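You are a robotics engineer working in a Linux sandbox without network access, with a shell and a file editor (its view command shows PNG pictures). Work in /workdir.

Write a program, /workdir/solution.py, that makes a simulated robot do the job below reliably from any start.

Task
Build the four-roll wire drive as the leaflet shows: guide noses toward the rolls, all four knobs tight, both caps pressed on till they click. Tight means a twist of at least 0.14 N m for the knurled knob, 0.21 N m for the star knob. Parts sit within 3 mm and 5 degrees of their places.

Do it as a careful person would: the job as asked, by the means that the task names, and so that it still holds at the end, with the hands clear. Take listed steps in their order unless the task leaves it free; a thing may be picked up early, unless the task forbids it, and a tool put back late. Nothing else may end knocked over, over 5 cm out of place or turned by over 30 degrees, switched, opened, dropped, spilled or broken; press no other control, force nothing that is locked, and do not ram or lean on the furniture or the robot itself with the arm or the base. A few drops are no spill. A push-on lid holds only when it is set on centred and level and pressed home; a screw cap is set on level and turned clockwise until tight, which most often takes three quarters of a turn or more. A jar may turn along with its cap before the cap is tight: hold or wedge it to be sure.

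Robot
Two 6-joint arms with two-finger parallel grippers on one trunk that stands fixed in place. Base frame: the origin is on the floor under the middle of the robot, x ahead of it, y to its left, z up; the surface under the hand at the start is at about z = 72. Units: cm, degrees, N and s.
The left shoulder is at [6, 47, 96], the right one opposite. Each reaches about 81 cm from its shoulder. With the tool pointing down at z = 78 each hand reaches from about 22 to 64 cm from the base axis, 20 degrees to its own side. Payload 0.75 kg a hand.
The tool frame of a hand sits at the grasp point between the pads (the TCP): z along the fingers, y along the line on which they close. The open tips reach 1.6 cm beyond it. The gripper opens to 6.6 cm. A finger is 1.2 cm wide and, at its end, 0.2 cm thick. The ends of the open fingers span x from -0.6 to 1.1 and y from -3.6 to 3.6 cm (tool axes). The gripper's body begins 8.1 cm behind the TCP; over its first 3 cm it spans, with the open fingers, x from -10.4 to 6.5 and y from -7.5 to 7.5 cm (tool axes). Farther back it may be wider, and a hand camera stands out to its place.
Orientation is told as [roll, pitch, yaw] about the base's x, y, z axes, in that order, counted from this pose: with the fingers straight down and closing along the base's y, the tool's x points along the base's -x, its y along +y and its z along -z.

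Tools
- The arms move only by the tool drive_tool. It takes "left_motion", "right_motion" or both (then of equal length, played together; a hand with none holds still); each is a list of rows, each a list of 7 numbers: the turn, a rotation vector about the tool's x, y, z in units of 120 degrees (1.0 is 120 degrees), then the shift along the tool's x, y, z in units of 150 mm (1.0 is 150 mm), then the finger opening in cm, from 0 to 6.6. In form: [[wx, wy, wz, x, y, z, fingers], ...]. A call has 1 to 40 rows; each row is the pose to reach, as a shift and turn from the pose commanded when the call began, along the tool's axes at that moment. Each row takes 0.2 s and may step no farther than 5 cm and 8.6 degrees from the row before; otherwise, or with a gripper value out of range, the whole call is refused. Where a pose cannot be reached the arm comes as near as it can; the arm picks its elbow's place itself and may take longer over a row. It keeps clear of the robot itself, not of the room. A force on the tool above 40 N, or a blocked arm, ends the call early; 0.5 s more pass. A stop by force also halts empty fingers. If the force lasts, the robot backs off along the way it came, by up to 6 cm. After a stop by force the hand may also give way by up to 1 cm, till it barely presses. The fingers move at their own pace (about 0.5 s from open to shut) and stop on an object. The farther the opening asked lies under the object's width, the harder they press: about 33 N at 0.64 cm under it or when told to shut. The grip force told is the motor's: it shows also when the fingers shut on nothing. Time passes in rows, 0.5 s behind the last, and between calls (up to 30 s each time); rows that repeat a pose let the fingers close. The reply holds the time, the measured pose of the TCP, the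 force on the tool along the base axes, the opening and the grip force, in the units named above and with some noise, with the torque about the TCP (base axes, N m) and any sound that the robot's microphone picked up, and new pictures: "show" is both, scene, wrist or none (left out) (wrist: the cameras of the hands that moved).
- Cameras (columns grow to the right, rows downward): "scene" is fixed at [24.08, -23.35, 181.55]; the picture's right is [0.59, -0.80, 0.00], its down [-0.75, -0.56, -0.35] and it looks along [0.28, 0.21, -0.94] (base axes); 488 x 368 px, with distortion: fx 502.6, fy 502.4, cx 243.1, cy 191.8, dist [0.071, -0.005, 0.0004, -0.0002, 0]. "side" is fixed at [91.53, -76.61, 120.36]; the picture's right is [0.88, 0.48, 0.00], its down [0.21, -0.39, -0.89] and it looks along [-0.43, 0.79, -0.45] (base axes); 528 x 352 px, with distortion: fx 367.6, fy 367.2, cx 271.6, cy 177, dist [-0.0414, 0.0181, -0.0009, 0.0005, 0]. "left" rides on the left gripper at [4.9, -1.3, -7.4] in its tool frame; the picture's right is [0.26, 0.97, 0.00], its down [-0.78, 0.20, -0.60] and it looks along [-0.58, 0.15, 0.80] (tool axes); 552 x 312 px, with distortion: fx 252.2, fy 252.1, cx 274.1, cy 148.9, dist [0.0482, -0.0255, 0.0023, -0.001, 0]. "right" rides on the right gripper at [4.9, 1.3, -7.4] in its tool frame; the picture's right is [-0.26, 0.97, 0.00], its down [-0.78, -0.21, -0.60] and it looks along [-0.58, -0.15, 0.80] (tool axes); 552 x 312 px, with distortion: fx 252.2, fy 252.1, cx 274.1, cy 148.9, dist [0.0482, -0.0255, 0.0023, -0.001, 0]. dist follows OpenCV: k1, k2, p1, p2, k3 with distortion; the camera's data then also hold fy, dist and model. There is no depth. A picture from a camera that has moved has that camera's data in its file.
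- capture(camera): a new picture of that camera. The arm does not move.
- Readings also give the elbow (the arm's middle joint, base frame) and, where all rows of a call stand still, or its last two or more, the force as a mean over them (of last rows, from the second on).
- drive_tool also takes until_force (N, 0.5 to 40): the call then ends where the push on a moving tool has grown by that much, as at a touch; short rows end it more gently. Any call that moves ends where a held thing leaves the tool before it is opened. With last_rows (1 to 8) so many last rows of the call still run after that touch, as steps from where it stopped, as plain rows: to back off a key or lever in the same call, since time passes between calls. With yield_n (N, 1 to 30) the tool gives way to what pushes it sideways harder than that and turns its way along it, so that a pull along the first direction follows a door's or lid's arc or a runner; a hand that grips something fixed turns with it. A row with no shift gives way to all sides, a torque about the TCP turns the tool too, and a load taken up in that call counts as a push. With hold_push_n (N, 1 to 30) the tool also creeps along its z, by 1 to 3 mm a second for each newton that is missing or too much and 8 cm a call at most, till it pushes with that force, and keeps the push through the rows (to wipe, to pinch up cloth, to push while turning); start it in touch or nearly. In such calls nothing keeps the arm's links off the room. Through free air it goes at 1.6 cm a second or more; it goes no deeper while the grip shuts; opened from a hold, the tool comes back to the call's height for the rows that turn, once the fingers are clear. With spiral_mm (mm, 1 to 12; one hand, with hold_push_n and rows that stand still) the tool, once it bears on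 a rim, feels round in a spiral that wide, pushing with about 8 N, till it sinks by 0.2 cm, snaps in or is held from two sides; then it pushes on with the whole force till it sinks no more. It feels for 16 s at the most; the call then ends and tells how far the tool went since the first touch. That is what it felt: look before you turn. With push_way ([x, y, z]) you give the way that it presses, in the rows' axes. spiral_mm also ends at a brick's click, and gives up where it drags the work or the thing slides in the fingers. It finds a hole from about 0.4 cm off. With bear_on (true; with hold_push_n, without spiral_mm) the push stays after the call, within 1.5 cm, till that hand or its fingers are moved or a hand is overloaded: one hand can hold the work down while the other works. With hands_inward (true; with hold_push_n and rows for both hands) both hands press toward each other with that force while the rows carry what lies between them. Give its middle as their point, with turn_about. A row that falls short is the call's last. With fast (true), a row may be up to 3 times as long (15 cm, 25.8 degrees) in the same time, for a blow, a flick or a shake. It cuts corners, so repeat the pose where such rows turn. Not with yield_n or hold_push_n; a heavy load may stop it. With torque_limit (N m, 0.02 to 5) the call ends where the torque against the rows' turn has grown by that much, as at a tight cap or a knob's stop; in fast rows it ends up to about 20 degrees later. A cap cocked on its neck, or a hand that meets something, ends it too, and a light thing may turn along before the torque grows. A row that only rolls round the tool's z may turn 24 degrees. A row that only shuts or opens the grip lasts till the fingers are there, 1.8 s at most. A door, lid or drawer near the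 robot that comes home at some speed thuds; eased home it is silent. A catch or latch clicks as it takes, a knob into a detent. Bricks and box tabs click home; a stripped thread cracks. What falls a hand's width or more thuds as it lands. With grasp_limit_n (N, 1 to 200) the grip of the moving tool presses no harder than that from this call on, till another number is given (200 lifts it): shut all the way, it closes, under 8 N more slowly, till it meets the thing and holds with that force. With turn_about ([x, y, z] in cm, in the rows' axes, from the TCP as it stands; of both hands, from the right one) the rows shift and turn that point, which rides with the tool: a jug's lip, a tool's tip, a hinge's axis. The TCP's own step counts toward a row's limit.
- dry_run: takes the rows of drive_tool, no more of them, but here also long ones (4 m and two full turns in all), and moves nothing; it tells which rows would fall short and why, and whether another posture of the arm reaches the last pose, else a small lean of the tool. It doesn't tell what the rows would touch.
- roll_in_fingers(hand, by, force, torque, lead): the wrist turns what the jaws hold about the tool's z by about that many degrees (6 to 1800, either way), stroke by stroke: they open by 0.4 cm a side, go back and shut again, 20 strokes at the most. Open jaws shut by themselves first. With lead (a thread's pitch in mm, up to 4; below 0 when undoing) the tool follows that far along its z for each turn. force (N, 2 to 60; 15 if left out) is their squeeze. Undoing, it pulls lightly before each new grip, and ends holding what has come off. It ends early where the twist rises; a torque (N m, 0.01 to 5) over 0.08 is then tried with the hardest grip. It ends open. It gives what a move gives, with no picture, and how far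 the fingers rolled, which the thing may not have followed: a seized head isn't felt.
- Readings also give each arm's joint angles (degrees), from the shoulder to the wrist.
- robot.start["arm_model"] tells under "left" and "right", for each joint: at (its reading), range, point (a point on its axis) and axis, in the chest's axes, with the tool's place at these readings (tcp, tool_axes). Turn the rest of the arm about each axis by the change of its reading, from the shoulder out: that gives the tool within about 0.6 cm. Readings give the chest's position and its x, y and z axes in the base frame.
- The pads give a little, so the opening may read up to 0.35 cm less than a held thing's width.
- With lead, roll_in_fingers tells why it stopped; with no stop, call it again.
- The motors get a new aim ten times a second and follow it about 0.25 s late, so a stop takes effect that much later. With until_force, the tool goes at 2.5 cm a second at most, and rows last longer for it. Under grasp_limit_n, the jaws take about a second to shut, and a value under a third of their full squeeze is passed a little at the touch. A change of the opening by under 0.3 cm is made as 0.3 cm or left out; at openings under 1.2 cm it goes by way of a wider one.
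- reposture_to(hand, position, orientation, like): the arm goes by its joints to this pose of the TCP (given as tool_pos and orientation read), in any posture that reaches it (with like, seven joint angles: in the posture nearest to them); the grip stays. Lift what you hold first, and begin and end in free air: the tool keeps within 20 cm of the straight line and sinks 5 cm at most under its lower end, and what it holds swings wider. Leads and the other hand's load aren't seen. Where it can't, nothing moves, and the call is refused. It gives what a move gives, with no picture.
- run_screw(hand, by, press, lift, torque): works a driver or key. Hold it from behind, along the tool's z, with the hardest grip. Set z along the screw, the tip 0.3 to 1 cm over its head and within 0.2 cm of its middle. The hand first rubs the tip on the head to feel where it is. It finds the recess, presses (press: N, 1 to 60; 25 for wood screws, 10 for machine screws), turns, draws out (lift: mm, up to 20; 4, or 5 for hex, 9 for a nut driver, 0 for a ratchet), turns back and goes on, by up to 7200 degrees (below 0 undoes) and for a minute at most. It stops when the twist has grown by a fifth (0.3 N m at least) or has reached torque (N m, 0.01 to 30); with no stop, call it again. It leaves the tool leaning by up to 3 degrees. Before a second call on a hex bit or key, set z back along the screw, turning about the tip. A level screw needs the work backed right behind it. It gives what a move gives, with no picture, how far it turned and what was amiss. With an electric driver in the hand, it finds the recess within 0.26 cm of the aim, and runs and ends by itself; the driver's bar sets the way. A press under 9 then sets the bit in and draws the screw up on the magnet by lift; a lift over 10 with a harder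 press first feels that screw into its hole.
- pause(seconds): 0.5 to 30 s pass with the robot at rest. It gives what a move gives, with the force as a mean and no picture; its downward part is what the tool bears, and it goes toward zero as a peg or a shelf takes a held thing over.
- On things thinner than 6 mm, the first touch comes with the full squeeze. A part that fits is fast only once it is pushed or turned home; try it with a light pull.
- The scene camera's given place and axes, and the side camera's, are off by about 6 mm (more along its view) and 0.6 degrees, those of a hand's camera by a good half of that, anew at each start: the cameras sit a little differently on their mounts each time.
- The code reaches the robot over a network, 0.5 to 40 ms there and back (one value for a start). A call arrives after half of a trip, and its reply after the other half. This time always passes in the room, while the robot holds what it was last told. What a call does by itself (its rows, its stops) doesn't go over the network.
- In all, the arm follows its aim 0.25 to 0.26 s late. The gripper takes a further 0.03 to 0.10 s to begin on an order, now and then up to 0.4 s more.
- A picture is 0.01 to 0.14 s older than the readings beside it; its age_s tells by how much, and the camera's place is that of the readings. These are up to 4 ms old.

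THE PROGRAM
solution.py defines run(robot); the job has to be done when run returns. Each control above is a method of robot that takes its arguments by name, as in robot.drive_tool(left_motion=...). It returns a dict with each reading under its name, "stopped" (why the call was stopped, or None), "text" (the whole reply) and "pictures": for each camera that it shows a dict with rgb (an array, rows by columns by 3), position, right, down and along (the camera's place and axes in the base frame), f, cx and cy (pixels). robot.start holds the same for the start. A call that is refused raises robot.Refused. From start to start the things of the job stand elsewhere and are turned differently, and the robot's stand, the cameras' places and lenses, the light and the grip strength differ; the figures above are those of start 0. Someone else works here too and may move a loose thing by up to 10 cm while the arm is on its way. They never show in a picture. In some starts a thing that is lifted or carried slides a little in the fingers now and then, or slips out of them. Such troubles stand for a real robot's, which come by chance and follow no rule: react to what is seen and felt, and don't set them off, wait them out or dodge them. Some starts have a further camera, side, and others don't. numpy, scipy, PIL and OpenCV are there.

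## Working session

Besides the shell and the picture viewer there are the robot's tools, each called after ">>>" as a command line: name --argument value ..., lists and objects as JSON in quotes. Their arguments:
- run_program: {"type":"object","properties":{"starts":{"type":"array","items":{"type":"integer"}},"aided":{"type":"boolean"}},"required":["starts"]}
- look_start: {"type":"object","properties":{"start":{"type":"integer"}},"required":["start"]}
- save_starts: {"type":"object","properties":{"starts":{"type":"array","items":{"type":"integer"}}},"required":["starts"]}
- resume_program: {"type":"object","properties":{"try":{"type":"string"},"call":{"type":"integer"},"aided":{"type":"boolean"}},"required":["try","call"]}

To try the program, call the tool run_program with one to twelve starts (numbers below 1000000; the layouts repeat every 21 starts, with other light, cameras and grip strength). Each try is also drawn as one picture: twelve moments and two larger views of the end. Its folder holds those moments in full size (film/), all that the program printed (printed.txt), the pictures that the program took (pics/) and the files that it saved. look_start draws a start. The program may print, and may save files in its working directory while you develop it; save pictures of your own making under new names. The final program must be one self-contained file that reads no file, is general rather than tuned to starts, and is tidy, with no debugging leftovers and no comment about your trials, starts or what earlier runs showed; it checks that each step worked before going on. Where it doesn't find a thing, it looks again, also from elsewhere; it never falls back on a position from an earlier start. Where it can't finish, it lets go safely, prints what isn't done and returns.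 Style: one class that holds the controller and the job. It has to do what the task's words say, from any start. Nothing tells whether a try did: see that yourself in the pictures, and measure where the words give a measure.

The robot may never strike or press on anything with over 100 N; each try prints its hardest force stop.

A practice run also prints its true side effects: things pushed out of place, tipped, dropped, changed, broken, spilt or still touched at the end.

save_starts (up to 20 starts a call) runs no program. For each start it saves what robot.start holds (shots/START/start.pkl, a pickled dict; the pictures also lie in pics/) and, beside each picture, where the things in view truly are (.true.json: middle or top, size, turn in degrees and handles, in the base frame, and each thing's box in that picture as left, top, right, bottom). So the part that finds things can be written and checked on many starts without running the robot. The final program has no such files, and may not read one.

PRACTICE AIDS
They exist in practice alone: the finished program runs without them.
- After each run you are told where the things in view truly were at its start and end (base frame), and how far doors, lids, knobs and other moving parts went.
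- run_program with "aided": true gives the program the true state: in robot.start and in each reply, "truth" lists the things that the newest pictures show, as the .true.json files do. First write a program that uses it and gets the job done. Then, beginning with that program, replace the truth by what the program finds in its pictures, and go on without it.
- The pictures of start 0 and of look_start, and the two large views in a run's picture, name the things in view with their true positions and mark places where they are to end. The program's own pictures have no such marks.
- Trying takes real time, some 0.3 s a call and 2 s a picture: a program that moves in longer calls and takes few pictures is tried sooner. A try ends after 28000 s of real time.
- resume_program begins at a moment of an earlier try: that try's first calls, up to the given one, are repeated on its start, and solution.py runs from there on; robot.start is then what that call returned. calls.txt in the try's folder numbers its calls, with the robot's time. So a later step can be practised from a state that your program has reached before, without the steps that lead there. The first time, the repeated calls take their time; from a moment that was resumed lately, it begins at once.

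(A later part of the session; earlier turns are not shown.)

```bash
cd /workdir && cat src/e_core.py
```

```text
# ---------------------------------------------------------------- the controller and the job

FRICTION = np.array([.28, .8, .27, .14, .08, .26]) * DEG
SAG = np.array([0, .025, .011, .031, .047, 0]) * DEG
GIVE = np.array([.4, .42, .8, .8, .8, .8]) * DEG  # of each joint, per N m
ARM_PRIOR = np.r_[np.array([1.2, .8, .8, 3, 3, 3]) * DEG, .8, .8, .4, spread((.3, .3, .6), .35)]
CALIBRATION_PRIOR = np.r_[3, 3, 3 * DEG, ARM_PRIOR, ARM_PRIOR]
CARRY_HEIGHT = TABLE + PLATE_HEIGHT + 7.5


class WireDrive:
    def __init__(self, robot):
        self.robot = robot
        self.reply = start = robot.start
        self.arms = [self.describe_arm(start, name, side) for name, side in (('left', 1), ('right', -1))]
        self.left, self.right = self.arms
        self.plate = self.plate_guess = self.leaflet = None
        self.parts = []
        self.last_places = []
        self.sounds = ''
        self.sightings = []
        self.calibration = np.zeros(len(CALIBRATION_PRIOR))

    @staticmethod
    def describe_arm(start, name, side):
        model = start['arm_model'][name]
        points = np.array(model['point'] + [model['tcp']])
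        upper, fore, hand = np.linalg.norm(points[[3, 5, 7]] - points[[1, 3, 5]], axis=1)
        arm = SimpleNamespace(name=name, side=side, shoulder=points[1] + start['chest position'],
                              links=(0, upper, fore, 0, 0, hand), offset=np.zeros(6), shift=np.zeros(3),
                              trim=np.zeros(6), way=np.zeros(6), friction=FRICTION.copy(), part=None, held=None,
                              parked=False, grip=start[name + '_width'], width=start[name + '_width'])
        tool, view = read_pose(start, name), make_view(start['pictures'][name])
        arm.lens = {key: getattr(view, key) for key in ('focal', 'centre', 'dist', 'size')}
        arm.q = inverse(arm, tool)
        arm.command = arm.q - WireDrive.sag(arm, arm.q)
        arm.mount = arm.nominal_mount = inv(tool) @ view.T
        return arm

    # ------------------------------------------------------------ moving

    @staticmethod
    def sag(arm, q):
        """How far the joints come to rest beyond their command under the hand's weight."""
        T, J = forward(arm, q, True)
        return -SAG * (J[:3].T + np.cross(J[3:].T, -10 * T[:3, 2]))[:, 2]

    @staticmethod
    def tool(arm):
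        return tool_at(arm, arm.q)

    def note(self, reply):
        self.reply = reply
        self.sounds += str(reply.get('heard') or '')
        for arm in self.arms:
            arm.q = inverse(arm, read_pose(reply, arm.name))
            arm.width = reply[arm.name + '_width']
            if arm.part:
                arm.part.T = self.tool(arm) @ arm.held

    def send(self, arm, commands, grips=None, **options):
        """Play joint commands as drive_tool rows; False if the robot cut them short."""
        grips = [arm.grip] * len(commands) if grips is None else grips
        rows, last = [], arm.command
        for q, grip in zip(commands, grips):
            sweep = np.abs(forward(arm, last, True)[1] @ (q - last))
            n = int(max(np.linalg.norm(sweep[:3]) / 3.5, np.linalg.norm(sweep[3:]) / (7 * DEG),
                        np.abs(q - last).max() / (9 * DEG))) + 1
            rows += [(last + (q - last) * (i + 1) / n, grip) for i in range(n)]
            last = q
        while rows:
            batch, rows = rows[:40], rows[40:]
            origin = forward(arm, arm.command)
            motion = [[*map(float, np.roll(gap(origin, forward(arm, q)), 3) / np.repeat([120 * DEG, 15], 3)),
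                       float(np.clip(grip, 0, 6.6))] for q, grip in batch]
            extra = {key: value for key, value in options.items() if key != 'show' or not rows}
            self.note(self.robot.drive_tool(**{arm.name + '_motion': motion}, **extra))
            arm.command, arm.grip = batch[-1]
            cut = self.reply['stopped'] or 'out of reach' in self.reply['text'] or 'hold_push_n' in options
            if cut:
                arm.command, arm.way, arm.trim = arm.q - self.sag(arm, arm.q), np.zeros(6), np.zeros(6)
            if arm.part and arm.width < .4:
                part, arm.part = arm.part, None
                self.forget(part)
                raise RuntimeError('it slipped out of the fingers')
            if cut:
                return False
        return True

    def aim(self, arm, q, way):
        """Command that brings the joints to the readings q when they arrive going that way."""
        return q - self.sag(arm, q) + arm.friction * way + arm.trim

    def follow(self, arm, path, grips=None, rest=0, **options):
        """Go through joint readings, leading each joint by its friction."""
        last, commands = arm.q, []
        for q in path:
            moving = np.abs(q - last) > .06 * DEG
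            arm.way = np.where(moving, np.sign(q - last), arm.way)
            last = np.where(moving, q, last)
            commands.append(self.aim(arm, q, arm.way))
        if grips is not None:
            grips = list(np.broadcast_to(grips, len(path))) + [np.ravel(grips)[-1]] * rest
        return self.send(arm, commands + commands[-1:] * rest, grips, **options)

    @staticmethod
    def straight(arm, start, goal, stride=1.):
        """Joint readings along a straight, eased line."""
        d = gap(start, goal)
        n = int(1.5 * max(np.linalg.norm(d[:3]) / stride, np.linalg.norm(d[3:]) / (5 * DEG))) + 1
        return [joints_for(arm, blend(start, goal, t)) for t in ease(n)]

    @staticmethod
    def curved(arm, start, goal):
        """Eased line in joint space, which keeps the wrist from folding, raised wherever it would dip."""
        ends = tool_at(arm, start), tool_at(arm, goal)
        n = int(1.5 * max(np.linalg.norm(gap(*ends)[:3]) / 3.3, np.abs(goal - start).max() / (8 * DEG))) + 2
        path = []
        for t in ease(n):
            q = start + (goal - start) * t
            p = tool_at(arm, q)[:3, 3]
            dip = max(0, ends[0][2, 3] * (1 - t) + ends[1][2, 3] * t - p[2])
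            path.append(q - np.eye(6)[1] * dip / np.linalg.norm((p - arm.shoulder)[:2]))
        return path

    @staticmethod
    def learn(arm, path):
        """After a free move: book the miss of the joints that ran to the end on the command and on their friction."""
        miss = (arm.q - path[-1] - arm.trim).clip(-DEG, DEG)
        miss *= (path[-1] - path[max(-len(path), -5)]) * arm.way > .5 * DEG
        arm.command = arm.command + .2 * miss
        arm.friction = (arm.friction - .1 * miss * arm.way).clip(.3 * FRICTION, 2 * FRICTION)

    def glide(self, arm, goal, stride=1., free=True, **options):
        path = self.straight(arm, self.tool(arm), goal, stride)
        done = self.follow(arm, path, **options)
        if done and free:
            self.learn(arm, path)
        return done

    def travel(self, arm, goal, height=CARRY_HEIGHT, **options):
        """Up, across at a safe height and down."""
        start, arm.parked = self.tool(arm), False
        top = [lifted(T, max(0, height - T[2, 3])) for T in (start, goal)]
        path = self.straight(arm, start, top[0], 2.) if top[0][2, 3] > start[2, 3] + .3 else [arm.q]
        path += self.curved(arm, path[-1], joints_for(arm, top[1]))
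        if top[1][2, 3] > goal[2, 3]:
            path += self.straight(arm, top[1], goal, 2.)
        arm.trim = np.zeros(6)
        done = self.follow(arm, path, **options)
        if done:
            self.learn(arm, path)
        return done

    def reach(self, arm, goal, **options):
        """Go straight to a pose where the way is clear, else over the top; a blocked hand rises and tries again."""
        way = [blend(self.tool(arm), goal, t) for t in np.linspace(.1, .9, 9)]
        if (arm.part is None and np.linalg.norm(gap(way[0], way[-1])[:3]) < 12
                and self.clearance(arm, way, 6.6, self.obstacles()).min() > .3):
            done = self.glide(arm, goal, 2., **options)
        else:
            done = self.travel(arm, goal, **options)
        if not done and not self.travel(arm, goal, CARRY_HEIGHT + 4, **options):
            raise RuntimeError('the hand was stopped on its way')

    def hover(self, arm, goal, point, slack, tries=4):
        """Come down on a pose, each time from the same side of every joint, till a tool point is within the slack."""
        q = joints_for(arm, goal)
        above = joints_for(arm, lifted(goal, .8)) - q
        arm.way = np.where(np.abs(above) > .05 * DEG, -np.sign(above), 1)
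        back = above - arm.way * (2 * arm.friction + np.array([.2, 0, .2, .3, .3, .3]) * DEG)
        for attempt in range(tries):
            command = self.aim(arm, q, arm.way)
            self.send(arm, [command + back * t for t in (1, 1, .6, .3, 0, 0)])
            miss = apply(self.tool(arm), point) - apply(goal, point)
            say('   hover', miss)
            if np.hypot(*miss[:2]) < slack:
                break
            if attempt < tries - 1:
                arm.trim = arm.trim - (arm.q - q) * 1 / (attempt + 1.6)
        return miss

    def slide(self, arm, start, goal, n=4, **options):
        """Shift the command as from one pose to another, leaving the lead of every joint as it is."""
        q = joints_for(arm, start)
        fresh = np.sign(joints_for(arm, goal) - q) * (arm.way == 0) * (np.abs(joints_for(arm, goal) - q) > .05 * DEG)
        origin, arm.way = arm.command - q + arm.friction * fresh, arm.way + fresh
        return self.send(arm, [origin + joints_for(arm, blend(start, goal, t)) for t in np.arange(1, n + 1) / n], **options)

    def fingers(self, arm, opening, **options):
        return self.send(arm, [arm.command] * 2, [opening] * 2, **options)

    def park(self, arm):
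        if not arm.parked:
            self.travel(arm, pose((27, 38 * arm.side, 96), hand_axes(-10 * DEG * arm.side, 0)), 88.)
        arm.parked = True

    def other(self, arm):
        return self.right if arm is self.left else self.left

    def make_room(self, arm):
        self.park(self.other(arm))

    # ------------------------------------------------------------ looking

    def look(self, arm, picture=None):
        """The hand camera's picture at its calibrated pose, with the fingers marked as blocking."""
        picture = picture or (self.reply.get('pictures') or {}).get(arm.name)
        if picture is None:
            picture = self.robot.capture(camera=arm.name)['pictures'][arm.name]
        view = make_view(picture)
        view.arm, view.opening = arm, arm.width
        view.q = inverse(arm, view.T @ inv(arm.nominal_mount))
        view.tool = tool_at(arm, view.q)
        view.T = view.tool @ arm.mount
        view.blockers = self.finger_solids(view.tool, arm.width)
        view.blockers += self.finger_solids(self.tool(self.other(arm)), self.other(arm).width)
        view.free = ~paint(view, [apply(view.tool, hull) for hull in finger_hulls(arm.width, .2)])
        return view

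    @staticmethod
    def finger_solids(tool, opening, grow=.08):
        return [ConvexHull(apply(tool, hull)).equations for hull in finger_hulls(opening, grow)]

    def fixtures(self, grow=0.):
        """The plate's body and the leaflet as convex solids."""
        solids = [block_planes(block, self.plate, grow) for block in PLATE_BLOCKS[:2]]
        return solids if self.leaflet is None else solids + [block_planes(LEAFLET_BLOCK, self.leaflet, grow + .5)]

    def solids(self, subject=None):
        """All known things but the subject, as convex solids."""
        solids = [block_planes(block, part.T, .04) for part in self.parts if part is not subject
                  for block in KINDS[part.kind].blocks]
        return solids if subject is None else solids + [solid @ inv(self.plate) for solid in PLATE_SOLIDS]

    def among(self, view, subject=None):
        """The view with all known things but its subject as further blockers."""
        return SimpleNamespace(**{**vars(view), 'blockers': view.blockers + self.solids(subject)})

    def set_calibration(self, x):
        self.calibration = x
        self.plate = pose((*x[:2], 0)) @ self.plate_guess @ flat(0, 0, 0, x[2])
        for arm, own in zip(self.arms, x[3:].reshape(2, -1)):
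            arm.offset, arm.shift, arm.mount = own[:6], own[6:9], arm.nominal_mount @ step(own[9:])

    def calibrate(self):
        """Joint offsets, arm bases, camera mounts and plate pose that explain all sightings."""
        def residuals(x):
            self.set_calibration(x)
            out = [x / CALIBRATION_PRIOR]
            for arm, q, seen, rows in self.sightings:
                expected = inv(arm.mount)
                if q is not None:
                    expected = expected @ inv(tool_at(arm, q)) @ self.plate
                r = rows[:, :6] @ gap(seen, expected) - rows[:, 6]
                out.append(r / (1 + r @ r / 100) ** .25)
            return np.hstack(out)
        self.set_calibration(least_squares(residuals, self.calibration, x_scale=CALIBRATION_PRIOR, max_nfev=15).x)

    def sight_fingers(self, views):
        """Find the open fingers in the brightest pixels of several views, in which they alone stay dark."""
        arm, model = views[0].arm, finger_model(views[0].opening)
        view = SimpleNamespace(**{**vars(views[0]), 'T': arm.mount, 'blockers': [], 'free': np.ones_like(views[0].free),
                                  'light': np.max([v.light for v in views], 0),
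                                  'rgb': np.max([v.rgb for v in views], 0)})
        vars(view).pop('field', None)
        guesses = [pose(arm.mount[:3, 2] * depth) for depth in np.arange(-1.4, 1.5, .2)]
        fit = best_fit([fit_pose([view], model, T, spread(.5, .6), (6, 4, 3, 2))
                        for T in search_pose(view, model, guesses, 30)[:4]])
        say('fingers', fit.share, sh(fit.T))
        if fit.share > .8:
            self.sightings.append((arm, None, inv(view.T) @ fit.T, condense(fit, np.diag(spread(.01, .1)))))
            self.calibrate()

    def sight_plate(self, view, doubt):
        """Find the plate in a view whose pose may be off by `doubt` degrees."""
        along, guesses = view.T[:3, 2], []
        middle = view.T[:3, 3] + 15 * along
        for roll in np.arange(-(doubt // 2), doubt // 2 + 1) * 2 * DEG:
            for depth in ((-1.6, 0, 1.6) if doubt > 4 else (-.7, 0, .7) if doubt > 1 else (0,)):
                guesses.append(step(np.r_[middle + depth * along, roll * along]) @ pose(-middle) @ self.plate)
        fit = best_fit([fit_pose([view], plate_model, T, spread(2, 5), (6, 4, 3, 2))
                        for T in search_pose(view, plate_model, guesses, int(8 * doubt))[:4]])
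        say('plate', view.arm.name, round(fit.share, 2), fit.count)
        if fit.share < .7 or fit.count < 90:
            return False
        eye = apply(inv(fit.T), view.T[:3, 3])
        errors = np.c_[np.diag(spread(.02, .1)), np.r_[eye * np.linalg.norm(eye) * 2e-4, 0, 0, 0]]
        self.sightings.append((view.arm, view.q, inv(view.T) @ fit.T, condense(fit, errors)))
        self.calibrate()
        return True

    # ------------------------------------------------------------ finding the plate

    @staticmethod
    def viewpoint(arm, target, heading, tilt, distance):
        """Tool pose whose camera sees the target between and beyond the fingers."""
        R = hand_axes(heading, tilt)
        return pose(target - R @ (arm.mount[:3, 3] * (1, 0, 1) + distance * np.array([-.5, 0, .87])), R)

    @staticmethod
    def bearing(arm, point):
        return np.arctan2(point[1] - arm.shoulder[1], point[0] - arm.shoulder[0])

    def guess_plate(self):
        """Rough place of the plate from the scene camera: the patch of its size that is greyer than the table."""
        view = make_view(self.robot.capture(camera='scene')['pictures']['scene'])
        xs, ys = np.arange(25, 85, .25), np.arange(-40, 40, .25)
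        grid = np.stack([*np.meshgrid(xs, ys, indexing='ij'), np.full((len(xs), len(ys)), TABLE + PLATE_HEIGHT)], -1)
        image = np.log(sample(cv2.GaussianBlur(view.rgb, (0, 0), .6), project(view, grid)).clip(0) + 8)
        blue = image[..., 2] - image[..., :2].mean(2)
        grey = np.float32(np.abs(blue - np.median(blue[in_frame(view, grid)]) - .25) < .13) * in_frame(view, grid)
        score = 2 * cv2.blur(grey, (83, 75)) - cv2.blur(grey, (99, 91))
        i, j = np.unravel_index(score.argmax(), score.shape)
        return flat(xs[i] - PLATE_OUTLINE[:, 0].mean(), ys[j], TABLE + PLATE_HEIGHT)

    def calibrate_arm(self, arm):
        middle, found, views = apply(self.plate, (1, 0, 0)), 0, []
        for turn, tilt, distance in ((-25, 12, 24), (-45, 22, 17), (0, 0, 36), (32, 10, 30), (30, 33, 17),
                                     (0, 18, 16), (-15, 8, 30), (15, 20, 22), (-35, 15, 20), (0, 10, 25)):
            heading = self.bearing(arm, middle) - turn * DEG * arm.side
            poses = [self.viewpoint(arm, middle, heading, (tilt + extra) * DEG, distance) for extra in range(0, 25, 3)]
            poses = [T for T in poses if reach_margin(joints_for(arm, T)) > 5 and T[2, 3] > middle[2] + 6]
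            if not poses:
                continue
            self.travel(arm, poses[0], 0., rest=2, show='wrist')
            views.append(self.look(arm))
            found += self.sight_plate(views[-1], 8 if found == 0 else 4 if found < 3 else 2)
            if found == 6:
                break
        self.sight_fingers(views)
        return views if found >= 4 else []

    def set_up(self):
        """Find the plate, calibrate both arms on it and find the leaflet."""
        for _ in range(2):
            for arm in self.arms:
                self.park(arm)
            self.plate_guess, self.sightings, views = self.guess_plate(), [], []
            self.set_calibration(np.zeros(len(CALIBRATION_PRIOR)))
            for arm in self.arms:
                self.make_room(arm)
                views.append(self.calibrate_arm(arm))
            if all(views):
                views = sum(views, [])
                for view in views:
                    view.T = tool_at(view.arm, view.q) @ view.arm.mount
                self.leaflet = find_leaflet(views)
                return True
        return False
```

```bash
cd /workdir && cat src/f_plan.py src/x_dev.py
```

```text
    # ------------------------------------------------------------ choosing grasps

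    def obstacles(self, subject=None):
        things = [(self.plate, PLATE_BLOCKS)] + [(p.T, KINDS[p.kind].blocks) for p in self.parts if p is not subject]
        if self.leaflet is not None:
            things.append((self.leaflet, [LEAFLET_BLOCK]))
        return [(inv(T), blocks) for T, blocks in things]

    @staticmethod
    def clearance(arm, tools, opening, obstacles):
        """Room around the hand at each tool pose. What lies right under the fingertips counts less."""
        points, margins = hand_points(opening, arm.side)
        X = np.array([apply(T, points) for T in tools]) + .4 * UP
        room = X[..., 2] - TABLE
        for frame, blocks in obstacles:
            Y = apply(frame, X)
            for block in blocks:
                near = distance(Y[:, 0], block) < 16
                room[near] = np.minimum(room[near], distance(Y[near], block))
        return (room - margins).min(1)

    def rate(self, arm, tools, opening, obstacles, lift=5.):
        """Merit of tool poses: 1 with ample room and reach, below 0 where there is none."""
        joints = [joints_for(arm, T) for T in tools]
        reach = np.array([min(reach_margin(q), reach_margin(joints_for(arm, lifted(T, lift))))
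                          for q, T in zip(joints, tools)])
        merit = np.minimum((reach - 2) / 5, 1)
        good = np.flatnonzero(merit > -.5)
        if len(good):
            room = self.clearance(arm, [tools[i] for i in good], opening, obstacles)
            merit[good] = np.minimum(merit[good], (room + .1) / .55)
        return merit - .04 * np.abs(np.array(joints)[:, 3])

    def stances(self, arm, name, T, tilt, spare, obstacles, skews=(0,)):
        """For each way to hold a part that stands at T: the best merit, the tool pose and the grip's width."""
        period, best = round(KINDS[name].period / DEG) or 10, {}
        T = T if KINDS[name].period else flat(*T[:3, 3])
        for skew in skews:
            frame = T @ flat(0, 0, 0, skew * DEG)
            holds = [(heading % period, *grasp(name, heading * DEG, tilt))
                     for heading in range(0, 360, 90 if name in GUIDES else 10)
                     if abs(wrap(heading * DEG + yaw_of(frame) - self.bearing(arm, T[:3, 3]))) < 105 * DEG]
            for width in {hold[2] for hold in holds}:
                ways, tools = zip(*[(way, frame @ hold) for way, hold, its_width in holds if its_width == width])
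                merits = self.rate(arm, tools, width + spare + .04 * abs(skew), obstacles)
                for way, tool, merit in zip(ways, tools, merits - .2 * (width != KINDS[name].width) - .015 * abs(skew)):
                    if merit > best.get(way, (-9,))[0]:
                        best[way] = merit, tool, width, skew
        return best

    def plan_move(self, part, goal, arms=None):
        """The best arm and grasp for one pick and place. On the way to the table a guide may be taken askew."""
        obstacles, best, name = self.obstacles(part), SimpleNamespace(merit=-9), part.kind
        skews = (0, -12, 12, -24, 24) if name in GUIDES and goal[2, 3] < TABLE + 1 else (0,)
        for arm in arms or self.arms:
            for tilt in np.arange(0, 55, 6) * DEG:
                puts = self.stances(arm, name, goal, tilt, .5, obstacles)
                if max([put[0] for put in puts.values()], default=-9) + .1 <= max(best.merit, -.5):
                    continue
                picks = self.stances(arm, name, part.T, tilt, .8, obstacles, skews)
                for way in picks.keys() & puts.keys():
                    merits = picks[way][0], puts[way][0]
                    merit = min(merits) + .1 * max(merits) - .25 * abs(tilt - 12 * DEG)
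                    if merit > best.merit:
                        _, tool, width, skew = picks[way]
                        best = SimpleNamespace(merit=merit, part=part, arm=arm, goal=goal, pick=tool, width=width,
                                               skew=skew * DEG)
        return best

    def free_spots(self, part):
        """Places on the table between the robot and the plate with room for a part and the fingers."""
        spots = np.array([(x, y, TABLE) for x in np.arange(31, 46, 2.) for y in np.arange(-20, 21, 2.)])
        room = np.min([distance(apply(frame, spots + .1 * UP), block)
                       for frame, blocks in self.obstacles(part) for block in blocks], 0)
        return spots[room > (9 if part.kind == 'arm' else 5)]

    def plan_relay(self, part, goal):
        """First leg of a move in two legs, by way of a free place on the table."""
        home, spots, options = part.T, self.free_spots(part), []
        turns = range(-180, 180, 30) if KINDS[part.kind].period > 2 else (0, 20, 40) if KINDS[part.kind].period else (0,)
        for y in (0, -8, 8):
            spot = spots[np.linalg.norm(spots[:, :2] - (38, y), axis=1).argmin()]
            for turn in turns:
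                part.T = flat(*spot, turn * DEG)
                options.append((self.plan_move(part, goal).merit, part.T))
        part.T, best = home, SimpleNamespace(merit=-9)
        for onward, T in sorted(options, key=lambda option: -option[0]):
            if onward > best.merit + .05:
                plan = self.plan_move(part, T)
                plan.merit = min(plan.merit, onward)
                best = max(best, plan, key=lambda p: p.merit)
        return best

    def plan_leg(self, name, goal):
        """The next pick and place that brings a part of this kind to the goal, or nearer to it."""
        loose = self.loose(name)
        plan = max((self.plan_move(part, goal) for part in loose), key=lambda p: p.merit)
        if plan.merit < .3:
            relay = max((self.plan_relay(part, goal) for part in loose), key=lambda p: p.merit)
            if relay.merit > plan.merit + .15:
                plan = relay
        if plan.merit < -.3:
            raise RuntimeError('no hand can get at it')
        return plan

    def best_seat(self, arm, goals):
        """Among the goals and their like by symmetry, the one that the hand best reaches with its part."""
        period = KINDS[arm.part.kind].period or 10 * DEG
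        seats = [goal @ flat(0, 0, 0, turn) for goal in goals for turn in np.arange(0, 2 * np.pi - .01, period)]
        merits = self.rate(arm, [seat @ inv(arm.held) for seat in seats], arm.width + .5, self.obstacles(arm.part))
        say('seat merit %.2f' % merits.max())
        return seats[merits.argmax()] if merits.max() > -.45 else None

    def plan_strokes(self, part):
        """Arm, tilt and the headings between which the hand can turn a knob on its seat the farthest."""
        obstacles, axis, best = self.obstacles(part), pose(part.T[:3, 3]), SimpleNamespace(worth=-9)
        for arm in self.arms:
            headings = self.bearing(arm, axis[:3, 3]) + np.arange(-90, 91, 4) * DEG
            for tilt in np.arange(0, 55, 6) * DEG:
                tools = [axis @ grasp(part.kind, heading, tilt)[0] for heading in headings]
                good = np.r_[0, self.rate(arm, tools, KINDS[part.kind].width + 1, obstacles, 1.) > .1, 0]
                for first, last in np.flatnonzero(np.diff(good)).reshape(-1, 2):
                    middle, half = (headings[first] + headings[last - 1]) / 2, min((last - 1 - first) * 2, 55) * DEG
                    if half - .15 * tilt > best.worth:
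                        best = SimpleNamespace(worth=half - .15 * tilt, arm=arm, tilt=tilt, middle=middle, half=half)
        return best


import os, pickle, base64, zlib
np.set_printoptions(precision=2,suppress=True,linewidth=220,floatmode='fixed')
def say(*a):
    if 'TAP' in globals():
        with open('say.txt','a') as f: print('[%d %.0fs]'%(len(TAP.log)-1,TAP.W.reply['time']),*a,file=f)
    else: print(*a)
def extra(W): return [l for l in W.reply['text'].split('\n') if not l.startswith(('left_','right_','time','chest','truth')) and 'joints allow' not in l]
def truth_near(W,T): return [(t['name'][:7],t['centre'],t['yaw'],t['tilt']) for t in W.reply.get('truth',[]) if np.hypot(*(t['centre'][:2]-T[:2,3]))<4.5 and abs(t['foot_top_z'][0]-T[2,3]-.4)<.9]
KIND={'motor pinion':'pinion','inlet wire guide':'inlet','middle wire guide':'middle','outlet wire guide':'outlet','drive gear':'gear','drive roll':'drive','pressure arm':'arm','pressure roll':'press','knurled knob':'knurl','star knob':'star','axle cap':'cap'}
def truepose(t):
    k=KIND[t['name']];T=flat(*t['centre'][:2],t['foot_top_z'][0],(t['yaw']+90)*DEG)
    return T@pose({'inlet':(0,.65,0),'outlet':(0,-.65,0),'arm':(-3.45,0,0)}.get(k,(0,0,0)))
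def sh(T): return np.r_[T[:3,3],Rotation.from_matrix(T[:3,:3]).as_euler('xyz',degrees=True)]
class Tap:
    def __init__(s,robot): s._r=robot;s.start=robot.start;s.Refused=robot.Refused;s.log=[('old',{},{},None)]*globals().get('CALL0',0)+[('start',{},robot.start,None)];s.W=None;s.truth={};s.states={}
    def __getattr__(s,name):
        f=getattr(s._r,name)
        def call(**k):
            W=s.W
            if s.log[-1][2].get('pictures') or name=='capture' or k.get('show'): s.states.setdefault(len(s.log)-1,s.state())
            o=f(**k);slim=dict(o,text='\n'.join(extra(SimpleNamespace(reply=o))),pictures={c:{a:b for a,b in p.items() if a!='rgb'} for c,p in (o.get('pictures') or {}).items()})
            for c,p in (o.get('pictures') or {}).items(): os.makedirs('my',exist_ok=True);cv2.imwrite(f'my/{len(s.log):03d}_{c}.png',np.uint8(p['rgb'])[...,::-1])
            if 'truth' in o: slim['truth']=pickle.dumps(o['truth'])
            s.log.append((name,{a:np.float32(b) if 'motion' in a else b for a,b in k.items()},slim,dict(cal=W.calibration.copy(),parts=[(p.kind,p.T.copy()) for p in W.parts],held=[a.part and (a.part.kind,a.held.copy()) for a in W.arms],cmd=[a.command.copy() for a in W.arms],way=[a.way.copy() for a in W.arms],note=getattr(W,'stage',''))))
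            if 'heard' in o.get('text',''): say('HEARD',[l for l in o['text'].split('\n') if 'heard' in l])
            if o.get('stopped') or 'out of reach' in o.get('text','') : say('STOPPED',o.get('stopped'),[l for l in o['text'].split('\n') if 'reach' in l])
            return o
        return call
    def state(s): return pickle.dumps({k:v for k,v in vars(s.W).items() if k not in ('robot','reply','trace')})
    def mark(s,label=''):
        s.states[len(s.log)-1]=s.state();print('== mark',len(s.log)-1,label,'t',s.W.reply['time'])
    def save(s): pickle.dump(s.log,open('log.pkl','wb'));pickle.dump(s.states,open('states.pkl','wb'))
def begin(robot,state=None):
    R=globals()['TAP']=Tap(robot)
    if state is None: W=WireDrive(R)
    else:
        W=WireDrive.__new__(WireDrive);vars(W).update(pickle.loads(zlib.decompress(base64.b64decode(state))));W.robot=R;W.reply=robot.start;W.trace=[]
    R.W=W;return R,W
def run(robot):
    R,W=begin(robot,globals().get('STATE'))
    try: experiment(R,W)
    except Exception:
        import traceback;print(traceback.format_exc())
    R.mark('end');R.save()
def experiment(R,W): W.build()
```

```bash
cd /workdir && cat src/g_job.py
```

```text
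    # ------------------------------------------------------------ finding the parts

    def loose(self, name):
        return [part for part in self.parts if part.kind == name and not part.placed]

    def forget(self, part):
        self.parts = [other for other in self.parts if other is not part]
        self.last_places.append(part.T[:2, 3])

    def survey_poses(self, cells):
        """Poses high over the table, each with its arm and the cells that its camera would see."""
        fixtures = self.fixtures(1.)
        for arm in self.arms:
            for x, y, tilt, turn in np.ndindex(4, 6, 2, 2):
                target = np.array([36 + 10 * x, (9 * y - 4) * arm.side, TABLE])
                T = self.viewpoint(arm, target, self.bearing(arm, target) * (.3 + .5 * turn), -14 * tilt * DEG, 30)
                if reach_margin(joints_for(arm, T)) > 6:
                    view = SimpleNamespace(T=T @ arm.mount, **arm.lens)
                    eye = view.T[:3, 3]
                    steep = np.linalg.norm(cells - eye, axis=1) < 1.55 * (eye[2] - TABLE)
                    blocked = hidden(cells, eye, fixtures + self.finger_solids(T, 6.6, .6))
                    yield arm, T, in_frame(view, cells, 22) & steep & ~blocked

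    def take_stock(self, clues):
        """Add the missing parts from the clues, those with the most support first."""
        middles = np.array([apply(T, middle_of(name)) for _, name, T in clues]).reshape(-1, 3)
        alike = (cdist(middles, middles) < 1.5) & np.equal.outer(*[[clue[1] for clue in clues]] * 2)
        scores = np.array([clue[0] for clue in clues])
        support = alike @ scores + scores
        for i in np.argsort(-support):
            _, name, T = clues[i]
            room = min(distance(apply(frame, middles[i] + .3 * UP), block)
                       for frame, blocks in self.obstacles() for block in blocks)
            wanted = sum(kind == name for kind, _ in STEPS) - sum(part.kind == name for part in self.parts)
            if support[i] > .15 and wanted and room > .7:
                self.parts.append(SimpleNamespace(kind=name, T=T, placed=False, support=support[i]))

    def survey(self):
        """Look over the table, always where least has been seen, until every part is accounted for."""
        cells = np.array([(x, y, TABLE + 1) for x in range(28, 79, 2) for y in range(-52, 53, 2)])
        need = np.exp(-(np.abs((cells[:, :2] - (52, 0)) / (24, 46)) ** 4).sum(1))
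        for place in self.last_places:
            need += 20 * np.exp(-(np.linalg.norm(cells[:, :2] - place, axis=1) / 10) ** 2)
        poses, known, clues, arm = list(self.survey_poses(cells)), self.parts, [], self.right
        for _ in range(24):
            arm, T, seen = poses.pop(np.argmax([need[seen].sum() * (1 + .5 * (its is arm)) for its, _, seen in poses]))
            self.make_room(arm)
            self.travel(arm, T, 88., grips=6.6, rest=1, show='wrist')
            view, self.parts = self.look(arm), list(known)
            view.blockers += self.fixtures()
            read_tones(view)
            clues += spot_parts(view)
            need[seen] *= .2
            self.take_stock(clues)
            doubtful = [part.T[:2, 3] for part in self.parts[len(known):] if part.support < .35]
            say('survey', arm.name, T[:3, 3], len(self.parts), np.array([p.support for p in self.parts[len(known):]]))
            if len(self.parts) == len(STEPS):
                if not doubtful:
                    break
                for place in doubtful:
                    need += 3 * np.exp(-(np.linalg.norm(cells[:, :2] - place, axis=1) / 4) ** 2)
        self.last_places = []

    def find_part(self, part, views, reach, turns=(0,)):
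        """Fit a part near where it is thought to stand, searching in the last of the views."""
        views, model = [self.among(view, part) for view in views], part_model(part.kind)
        guesses = [turned(part.kind, part.T, turn * DEG) for turn in turns]
        fits = []
        for T in search_pose(views[-1], model, guesses, reach)[:3]:
            prior = flat(*T[:2, 3], part.T[2, 3], yaw_of(T))
            fits.append(fit_pose(views, model, T, spread((1, 1, .2), (.4, .4, 8)), (5, 3, 2), prior))
        return best_fit(fits)

    def overlook(self, arm, part, heading):
        """The steepest pose from which the hand's camera sees a part from near by."""
        middle, obstacles = apply(part.T, (0, 0, 1)), self.obstacles()
        poses = [self.viewpoint(arm, middle, heading, tilt * DEG, distance)
                 for tilt in range(-6, 49, 6) for distance in (16, 19)]
        merits = self.rate(arm, poses, 6.6, obstacles)
        return poses[np.argmax(np.minimum(merits, .6))]

    def inspect(self, plan):
        """Look at the plan's part from near by; the view is returned if it is there."""
        arm, part = plan.arm, plan.part
        self.make_room(arm)
        self.reach(arm, self.overlook(arm, part, heading_of(plan.pick)), grips=6.6, show='wrist')
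        view, period = self.look(arm), KINDS[part.kind].period
        turns = range(-30, 31, 6) if period or part.kind == 'star' else (0,)
        fit = best_fit([self.find_part(part, [view], 40, np.add(turns, half)) for half in (0, 180)[:1 + (period > 4)]])
        like = 1.
        if part.T[2, 3] < TABLE + 1:
            toned = self.among(view, part)
            toned.blockers += self.fixtures()
            read_tones(toned)
            like = likeness(toned, part.kind, fit.T)[0]
        say('first', round(fit.share, 2), fit.count, round(like, 2), sh(inv(part.T) @ fit.T))
        if fit.share < .5 or like < .03:
            self.forget(part)
            raise RuntimeError('it is not where it was seen')
        self.settle_part(part, fit.T)
        return view

    @staticmethod
    def settle_part(part, T):
        part.T = flat(*T[:3, 3], yaw_of(T))

    # ------------------------------------------------------------ picking up

    def pick(self, plan, first):
        arm, part, shape = plan.arm, plan.part, KINDS[plan.part.kind]
        planned, opening = part.T, plan.width + 1.4 + 2.2 * abs(plan.skew)
        self.reach(arm, lifted(plan.pick, shape.height - shape.low + .6), grips=opening, show='wrist')
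        fit = fit_pose([self.among(view, part) for view in (first, self.look(arm))], part_model(part.kind), part.T,
                       spread((1, 1, .3), (.4, .4, 8)), (6, 4, 3, 2))
        say('second', round(fit.share, 2), fit.count, sh(inv(part.T) @ fit.T))
        if fit.share < .45:
            raise RuntimeError('it is not seen between the fingers')
        self.settle_part(part, fit.T)
        goal = (part.T @ inv(planned) if shape.period else pose(part.T[:3, 3] - planned[:3, 3])) @ plan.pick
        arm.square, self.sounds = inv(goal) @ part.T @ flat(0, 0, 0, plan.skew), ''
        self.grip(arm, part, goal, plan.width, 2.2 * abs(plan.skew))

    def grip(self, arm, part, goal, width, slack=0.):
        """Bring the open fingers down to a pose beside a part and shut them on it."""
        shape, opening = KINDS[part.kind], arm.grip
        above = lifted(goal, shape.height - shape.low + .4)
        miss = self.hover(arm, above, arm.square[:3, 3], .12, 3)
        self.slide(arm, lifted(above, miss[2]), goal, 6)
        say('down miss', self.tool(arm)[:3, 3] - goal[:3, 3])
        if self.tool(arm)[2, 3] > goal[2, 3] + .45:
            raise RuntimeError('the fingers did not get down beside it')
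        self.fingers(arm, 0)
        say('width', arm.width, self.reply[arm.name + '_finger_force'], self.tool(arm)[:3, 3] - goal[:3, 3])
        if not -.45 < arm.width - width < .25 + slack:
            self.fingers(arm, opening)
            raise RuntimeError('the grip has the wrong width')
        arm.part, arm.held = part, self.between_pads(arm, inv(self.tool(arm)) @ part.T)

    def fetch(self, name, goal):
        """Take a part of this kind in a grip that suits the goal, by way of the table if need be."""
        for _ in range(6):
            if self.last_places or not self.loose(name):
                self.survey()
            if not self.loose(name):
                raise LookupError('it is nowhere to be seen')
            rough = self.plan_leg(name, goal)
            self.stage = 'pick ' + name
            view = self.inspect(rough)
            plan = self.plan_move(rough.part, rough.goal, [rough.arm])
            say('plan', name, rough.arm.name, 'relay' * (rough.goal is not goal), '%.2f %.2f' % (rough.merit, plan.merit))
            if plan.merit > min(rough.merit - .2, .3):
                self.pick(plan, view)
                if plan.goal is goal:
                    return plan.arm
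                self.stage = 'relay ' + name
                self.put_down(plan.arm, [plan.goal])
        raise RuntimeError('no grip suits its place')

    @staticmethod
    def between_pads(arm, held):
        """A pose in the hand as the pads allow it: centred between them and pivoted only about their axis."""
        turn = held[:3, :3] @ arm.square[:3, :3].T
        return pose((held[0, 3], arm.square[1, 3], held[2, 3]),
                    about(1, np.arctan2(turn[0, 2] - turn[2, 0], turn[0, 0] + turn[2, 2])) @ arm.square[:3, :3])

    @staticmethod
    def hold_errors(arm):
        """The ways in which the held part may lie off its pose in the hand, as columns in its own axes."""
        name, across = arm.part.kind, arm.held[1, :3] * (1, 1, 0)
        axes, pad = np.c_[np.cross(across, UP), across, UP], UP * (KINDS[name].low + .4)
        ways = np.block([[axes, np.cross(pad, axes.T).T], [0 * axes, axes]])
        return ways * spread((.25, .04, .25), (.6, 3, .5 if name in GUIDES else 4))

    # ------------------------------------------------------------ lining up

    def side_view(self, worker):
        """Pose from which the free hand's camera best sees the held part across the working camera's view."""
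        arm, tool, part = self.other(worker), self.tool(worker), worker.part
        point = part.T[:3, 3]
        own = (tool @ worker.mount)[:2, 3] - point[:2]
        busy = np.vstack([apply(lifted(tool, dz), hand_points(worker.width, worker.side)[0]) for dz in (0, -3)])
        solids = self.finger_solids(tool, worker.width) + self.solids(part)
        poses = [self.viewpoint(arm, point, self.bearing(arm, point) + turn * DEG, tilt * DEG, distance)
                 for turn in range(-45, 46, 15) for tilt in (32, 42) for distance in (20, 23, 26, 30)]
        best = None, 0
        for T, merit in zip(poses, self.rate(arm, poses, 6.6, self.obstacles())):
            if merit > .4 and cdist(apply(T, hand_points(6.6, arm.side)[0]), busy).min() > 3.5:
                eye = (T @ arm.mount)[:3, 3]
                way = eye - point
                across = abs(own[0] * way[1] - own[1] * way[0]) / np.linalg.norm(own) / np.linalg.norm(way)
                E, own_solids = part_edges(part.kind, apply(inv(part.T), eye))
                E = E[~hidden(E[:, :3], apply(inv(part.T), eye), own_solids)]
                worth = across * (~hidden(apply(part.T, E[:, :3]), eye, solids)).sum() ** .5 / np.linalg.norm(way)
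                if worth > best[1]:
                    best = T, worth
        return best[0]

    def anchor(self, view):
        """Correct a view's pose by the plate in it."""
        fit = fit_pose([self.among(view)], plate_model, self.plate, spread(.1, .2), (4, 3, 2))
        say('plate', view.arm.name, round(fit.share, 2), fit.count, sh(inv(self.plate) @ fit.T))
        if fit.share > .6:
            view.T = self.plate @ inv(fit.T) @ view.T
        return view

    def both_views(self, arm):
        """Pictures of the free hand's camera, brought to the side if it can be, and of the working hand's."""
        other = self.other(arm)
        side = self.side_view(arm) if other.parked and arm.part else None
        if side is not None:
            self.travel(other, side, grips=6.6, rest=1, show='wrist')
        return [self.anchor(self.look(one)) for one in (other, arm) if not one.parked]

    def measure_hold(self, arm, views, suspect):
        """See how the part lies in the hand, searching wider if it may have slid."""
        part, errors, model = arm.part, self.hold_errors(arm), part_model(arm.part.kind)
        hand, tool = views[-1].T @ inv(arm.mount), views[-1].tool
        guess, prior = hand @ arm.held, hand @ self.between_pads(arm, arm.held)
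        views = [self.among(view, part) for view in views]
        fit = fit_pose(views, model, guess, errors, (7, 5, 3, 2), prior)
        say('hold', round(fit.share, 2), fit.count, sh(inv(guess) @ fit.T), sh(inv(tool) @ fit.T)[:3])
        if fit.share < (.8 if suspect else .66):
            shifts = np.linspace(-2.4, 2.4, 5)
            starts = [prior @ step(errors @ (x, 0, z, 0, pivot, 0)) for x in shifts for z in shifts for pivot in (-4, 0, 4)]
            wide = best_fit([fit_pose(views, model, T, errors, (5, 3, 2)) for T in starts])
            say('wide', round(wide.share, 2), wide.count, sh(inv(guess) @ wide.T))
            fit = wide if wide.share > max(fit.share + .12, .66) else fit
        if fit.share > .5:
            arm.held, part.T = inv(tool) @ fit.T, fit.T
        return fit.share > .5

    def on_axle(self, seat, name, views):
        """The seat of a part that goes on a pressure arm's axle, moved to where that axle is seen."""
        base = min((part for part in self.parts if part.kind == name), key=lambda p: np.linalg.norm(gap(seat, p.T)[:3]))
        fit = fit_pose([self.among(view, base) for view in views], part_model(name), base.T,
                       spread((.1, .15, .03), (.2, .2, 2)), (4, 3, 2))
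        say('base', round(fit.share, 2), fit.count, sh(inv(base.T) @ fit.T))
        if fit.share > .6:
            base.T = flat(*fit.T[:2, 3], base.T[2, 3], yaw_of(fit.T))
        return pose(np.r_[base.T[:2, 3] - seat[:2, 3], 0]) @ seat

    # ------------------------------------------------------------ setting down

    @staticmethod
    def height(arm, seat):
        return arm.part.T[2, 3] - seat[2, 3]

    def lower(self, arm, seat, depth=0.):
        """Lower the held part toward its seat in short steps until it is there or stops; its height is returned."""
        goal = seat @ inv(arm.held)
        while True:
            before = self.height(arm, seat)
            after = max(before - .5, depth - .3)
            self.slide(arm, lifted(goal, before), lifted(goal, after), 3)
            height = self.height(arm, seat)
            say('  h %.2f' % after, sh(inv(seat) @ arm.part.T), self.reply[arm.name + '_force'])
            if height < depth + .1 or before - height < .15:
                return height

    def relax(self, arm):
        """Take the load off an arm whose part bears on something."""
        arm.way = np.zeros(6)
        self.send(arm, [self.aim(arm, arm.q, 0)] * 2)

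    def let_go(self, arm, T):
        """Open as wide as there is room and rise, leaving the part at the pose T."""
        self.relax(arm)
        part, tool, opening = arm.part, self.tool(arm), arm.width + .85
        part.T, arm.part = T, None
        way_up, obstacles = [lifted(tool, dz) for dz in range(4)], self.obstacles(part)
        for _ in range(3):
            opening += .6 * (self.clearance(arm, way_up, opening + .6, obstacles).min() > .2)
        self.fingers(arm, min(opening, 6.6))
        say('release', opening, self.tool(arm)[:3, 3] - tool[:3, 3])
        self.glide(arm, lifted(tool, KINDS[part.kind].height + 1.5))

    def put_down(self, arm, goals):
        """Set the held part on the table, at the best of the goals or else at any free place."""
        seat = self.best_seat(arm, goals) if goals else None
        if seat is None:
            spots = self.free_spots(arm.part)
            spots = spots[np.argsort(np.linalg.norm(spots[:, :2] - (38, 4 * arm.side), axis=1))[:40:4]]
            seat = self.best_seat(arm, [flat(*spot, turn * DEG) for spot in spots
                                        for turn in range(0, round(KINDS[arm.part.kind].period / DEG) or 1, 20)])
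        if seat is None:
            seat = flat(*spots[0], yaw_of(arm.part.T))
        self.make_room(arm)
        self.reach(arm, lifted(seat @ inv(arm.held), 1.2))
        self.lower(arm, seat, -.5)
        self.let_go(arm, flat(*arm.part.T[:2, 3], TABLE, yaw_of(arm.part.T)))

    def seek_hole(self, arm):
        """Feel round under a light push. The search has to end in a stop, which alone tells where the command is."""
        way = forward(arm, arm.command)[:3, :3].T @ -UP
        self.send(arm, [arm.command] * 2, hold_push_n=6, push_way=way.tolist(), spiral_mm=3)
        if not self.reply['stopped']:
            self.slide(arm, self.tool(arm), lifted(self.tool(arm), -1), 12, until_force=1)

    def feel_in(self, arm, seat):
        """Come down over the seat and sink onto it, feeling round for the hole wherever the part bears."""
        name = arm.part.kind
        depth = THREADS[name][0] if name in THREADS else CAP_REST if name == 'cap' else 0.
        point = apply(arm.held, (STUD_X - AXLE_X if name == 'arm' else 0, 0, 0))
        self.hover(arm, lifted(seat @ inv(arm.held), KINDS[name].entry + .35), point, .07)
        for _ in range(3):
            height = self.lower(arm, seat, depth)
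            if height > depth + .17:
                self.seek_hole(arm)
                say('  spiral', sh(inv(seat) @ arm.part.T), extra(self))
            if self.height(arm, seat) <= depth + .17:
                return True
            if self.height(arm, seat) > height - .15:
                break
        return False

    def insert(self, arm, goal):
        """Bring the held part onto its seat, lining it up anew whenever it does not go on; the seat is returned."""
        part, name, seat = arm.part, arm.part.kind, None
        for attempt in range(5):
            if seat is None:
                seat = self.best_seat(arm, [goal])
                if seat is None:
                    break
                self.make_room(arm)
                self.stage = 'over ' + name
                self.reach(arm, lifted(seat @ inv(arm.held), KINDS[name].entry + 1.))
            views = self.both_views(arm)
            if not self.measure_hold(arm, views, attempt > 0):
                break
            if name in ('press', 'cap'):
                seat = self.on_axle(seat, 'arm' if name == 'press' else 'press', views)
            if self.rate(arm, [seat @ inv(arm.held)], arm.width + .5, self.obstacles(part))[0] < -.45:
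                seat = None
                continue
            self.stage = 'insert ' + name
            if self.feel_in(arm, seat) and self.secure(arm, seat) or not self.draw_off(arm, seat):
                say('seated', sh(inv(seat) @ part.T), truth_near(self, seat))
                return seat
        raise RuntimeError('it did not go onto its place')

    def draw_off(self, arm, seat):
        """Lift the held part straight off its seat; False if it holds fast there."""
        self.relax(arm)
        rise = KINDS[arm.part.kind].entry + 1. - self.height(arm, seat)
        return not self.clicked(arm.part) and self.glide(arm, lifted(self.tool(arm), rise), until_force=22)

    def secure(self, arm, seat):
        """Before the fingers open: a cap has to click, a knob to take on its thread."""
        if arm.part.kind == 'cap':
            return self.press_home(arm, seat)
        return arm.part.kind not in THREADS or self.start_thread(arm, seat)

    # ------------------------------------------------------------ the caps

    def clicked(self, part):
        return part.kind == 'cap' and ('snap' in self.sounds or 'click' in self.sounds)

    def press_home(self, arm, seat):
        """Press the cap straight down, harder step by step, till it clicks; between tries it may level itself."""
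        for _ in range(3):
            for _ in range(16):
                felt = np.array(self.reply.get(arm.name + '_mean force', self.reply[arm.name + '_force']))
                say('push', felt, sh(inv(seat) @ arm.part.T), truth_near(self, seat)[-1:])
                if self.clicked(arm.part) or np.linalg.norm(felt) > 32:
                    break
                torques = forward(arm, arm.q, True)[1][:3].T @ np.r_[.5 * felt[:2], -3.] / 100
                self.send(arm, [arm.command + GIVE * torques] * 2)
            self.relax(arm)
            if self.clicked(arm.part):
                return True
            self.send(arm, [arm.command] * 4, [arm.width + .7] * 2 + [0] * 2)
        return False

    # ------------------------------------------------------------ the knobs

    def start_thread(self, arm, seat):
        """Give the held knob a first turn and try it with a light pull."""
        axis, tool, arm.trim = pose(seat[:3, 3]), self.tool(arm), np.zeros(6)

        def at(angle, dz):
            return axis @ flat(0, 0, dz, angle * DEG) @ inv(axis) @ tool

        angles = np.arange(-20, 21, 4)
        merits = self.rate(arm, [at(a, 0) for a in angles], arm.width, self.obstacles(arm.part), 1.)
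        first, *_, last = angles[(merits > min(merits[5] - .2, 0)) | (np.abs(angles) < 5)]
        turn = [at(a, -.3) for a in np.r_[last * ease(4), last + (first - last) * ease(8)]]
        self.follow(arm, [joints_for(arm, T) for T in turn])
        before = arm.part.T[2, 3]
        self.follow(arm, [joints_for(arm, at(first, dz)) for dz in (.2, .4, .6, .6)])
        rise = arm.part.T[2, 3] - before
        self.follow(arm, [joints_for(arm, at(first, dz)) for dz in (.3, 0, -.1)])
        say('thread', first, last, 'rise %.2f' % rise)
        return rise < .3

    def twist(self, arm, axis):
        """Torque on the hand about an upright axis, in N m."""
        lever = (self.tool(arm)[:3, 3] - axis) / 100
        return self.reply[arm.name + '_torque'][2] + np.cross(lever, self.reply[arm.name + '_force'])[2]

    def tighten(self, part):
        """Run a knob down its thread stroke by stroke, then nip it up in small steps till the twist is high enough."""
        plan, (rest, pitch, tight) = self.plan_strokes(part), THREADS[part.kind]
        arm, axis, shape = plan.arm, part.T[:3, 3], KINDS[part.kind]
        say('strokes', arm.name, plan.tilt / DEG, plan.middle / DEG, plan.half / DEG)

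        def at(angle):
            hold = grasp(part.kind, plan.middle + angle, plan.tilt)[0]
            return pose(axis + UP * max(rest - part.turns * pitch, .1)) @ hold

        def position():
            return wrap(heading_of(self.tool(arm)) - plan.middle)

        def sweep(end):
            start = position()
            angles = start + (end - start) * glide_in(int(abs(end - start) / (6 * DEG)) + 2)
            return [joints_for(arm, at(angle)) for angle in angles]

        def take_hold(angle):
            path = [arm.q] + sweep(angle)
            self.follow(arm, path + path[-1:] * 2, [shape.width + 1.] * (len(path) + 1) + [0])
            if arm.width < shape.width - .6:
                raise RuntimeError('the fingers missed it')
            return position()

        self.make_room(arm)
        self.reach(arm, lifted(at(0), shape.height + .3), grips=shape.width + 1.)
        miss = self.hover(arm, lifted(at(0), shape.height), np.zeros(3), .15, 2)
        self.slide(arm, lifted(at(0), shape.height + miss[2]), at(0))
        arm.trim, idle, gained = np.zeros(6), [.1], 0.
        while gained < tight + .03:
            if part.turns > 12:
                raise RuntimeError('it turns without getting tight')
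            start = take_hold(plan.half)
            free = self.follow(arm, sweep(-plan.half), torque_limit=tight + .11)
            part.turns += max(start - position(), 10 * DEG) / (2 * np.pi)
            say('stroke', free, 'turns %.2f' % part.turns, 'twist %.2f' % self.twist(arm, axis),
                self.reply[arm.name + '_force'], arm.width, truth_near(self, part.T))
            if free and self.twist(arm, axis) < np.median(idle) + tight:
                idle.append(self.twist(arm, axis))
                continue
            start = take_hold(min(plan.half, 14 * DEG))
            for angle in np.arange(start, -min(plan.half, 14 * DEG), -1.5 * DEG):
                self.follow(arm, [joints_for(arm, at(angle))] * 2)
                gained = self.twist(arm, axis) - np.median(idle)
                say(' nip %.1f %.1f gained %.2f idle %.2f' % (angle / DEG, position() / DEG, gained, np.median(idle)), truth_near(self, part.T))
                if gained > tight + .12:
                    break
        self.fingers(arm, shape.width + 1.)
        say('opened', truth_near(self, part.T))
        self.follow(arm, sweep(0))
        self.glide(arm, lifted(self.tool(arm), shape.height + 1.5))
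        say('risen', truth_near(self, part.T))

    # ------------------------------------------------------------ the job

    def confirm(self, arm, part):
        """Whether a part that has been let go is seen on its seat."""
        fit = self.find_part(part, self.both_views(arm)[::-1], 6)
        say('confirm', round(fit.share, 2), fit.count, sh(inv(part.T) @ fit.T), truth_near(self, part.T))
        return fit.share > .45 and np.abs(gap(part.T, fit.T)[:3]).max() < .3

    def place(self, name, goal):
        """Fetch a part and leave it on its seat; one that is not seen to sit there is taken up and set again."""
        arm = self.fetch(name, goal)
        part = arm.part
        for attempt in range(3):
            seat, tool, width = self.insert(arm, goal), self.tool(arm), arm.width
            self.stage = 'release ' + name
            self.let_go(arm, seat)
            if name in THREADS or name == 'cap' or self.confirm(arm, part):
                break
            if attempt == 2:
                print(f'{NAMES[name]}: felt to be seated, but not seen clearly')
                break
            self.stage = 'regrip ' + name
            self.grip(arm, part, tool, width + .15)
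            self.draw_off(arm, seat)
        part.placed, part.turns = True, 0.
        return part

    def mount(self, name, slot):
        """One step of the leaflet, begun anew after any setback."""
        part, patience = None, 10
        while patience > 0:
            try:
                part = part or self.place(name, self.plate @ pose(slot))
                if name in THREADS:
                    self.stage = 'tighten ' + name
                    self.tighten(part)
                return True
            except (RuntimeError, LookupError, self.robot.Refused) as setback:
                print(f'{NAMES[name]}: {setback}')
                say('SETBACK', name, setback)
                self.stage = 'recover ' + name
                self.empty_hands()
                patience -= 5 if isinstance(setback, LookupError) else 1
        return False

    def empty_hands(self):
        """Put down what a hand still holds, and lift the fingers clear."""
        for arm in self.arms:
            try:
                if arm.part:
                    self.make_room(arm)
                    self.put_down(arm, [])
                elif not arm.parked:
                    self.fingers(arm, max(arm.grip, arm.width + .8))
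                    self.glide(arm, lifted(self.tool(arm), np.clip(CARRY_HEIGHT - self.tool(arm)[2, 3], 0, 5)))
            except (RuntimeError, self.robot.Refused) as setback:
                print(f'{arm.name} hand: {setback}')

    def build(self):
        steps = list(STEPS)
        if self.set_up():
            while steps and self.mount(*steps[0]):
                say('DONE', steps[0][0], self.reply['time'])
                steps.pop(0)
        for arm in self.arms:
            self.park(arm)
        if steps:
            print('Not done:', ', '.join(NAMES[name] for name, _ in steps))
        else:
            print('The wire drive is built.')
```

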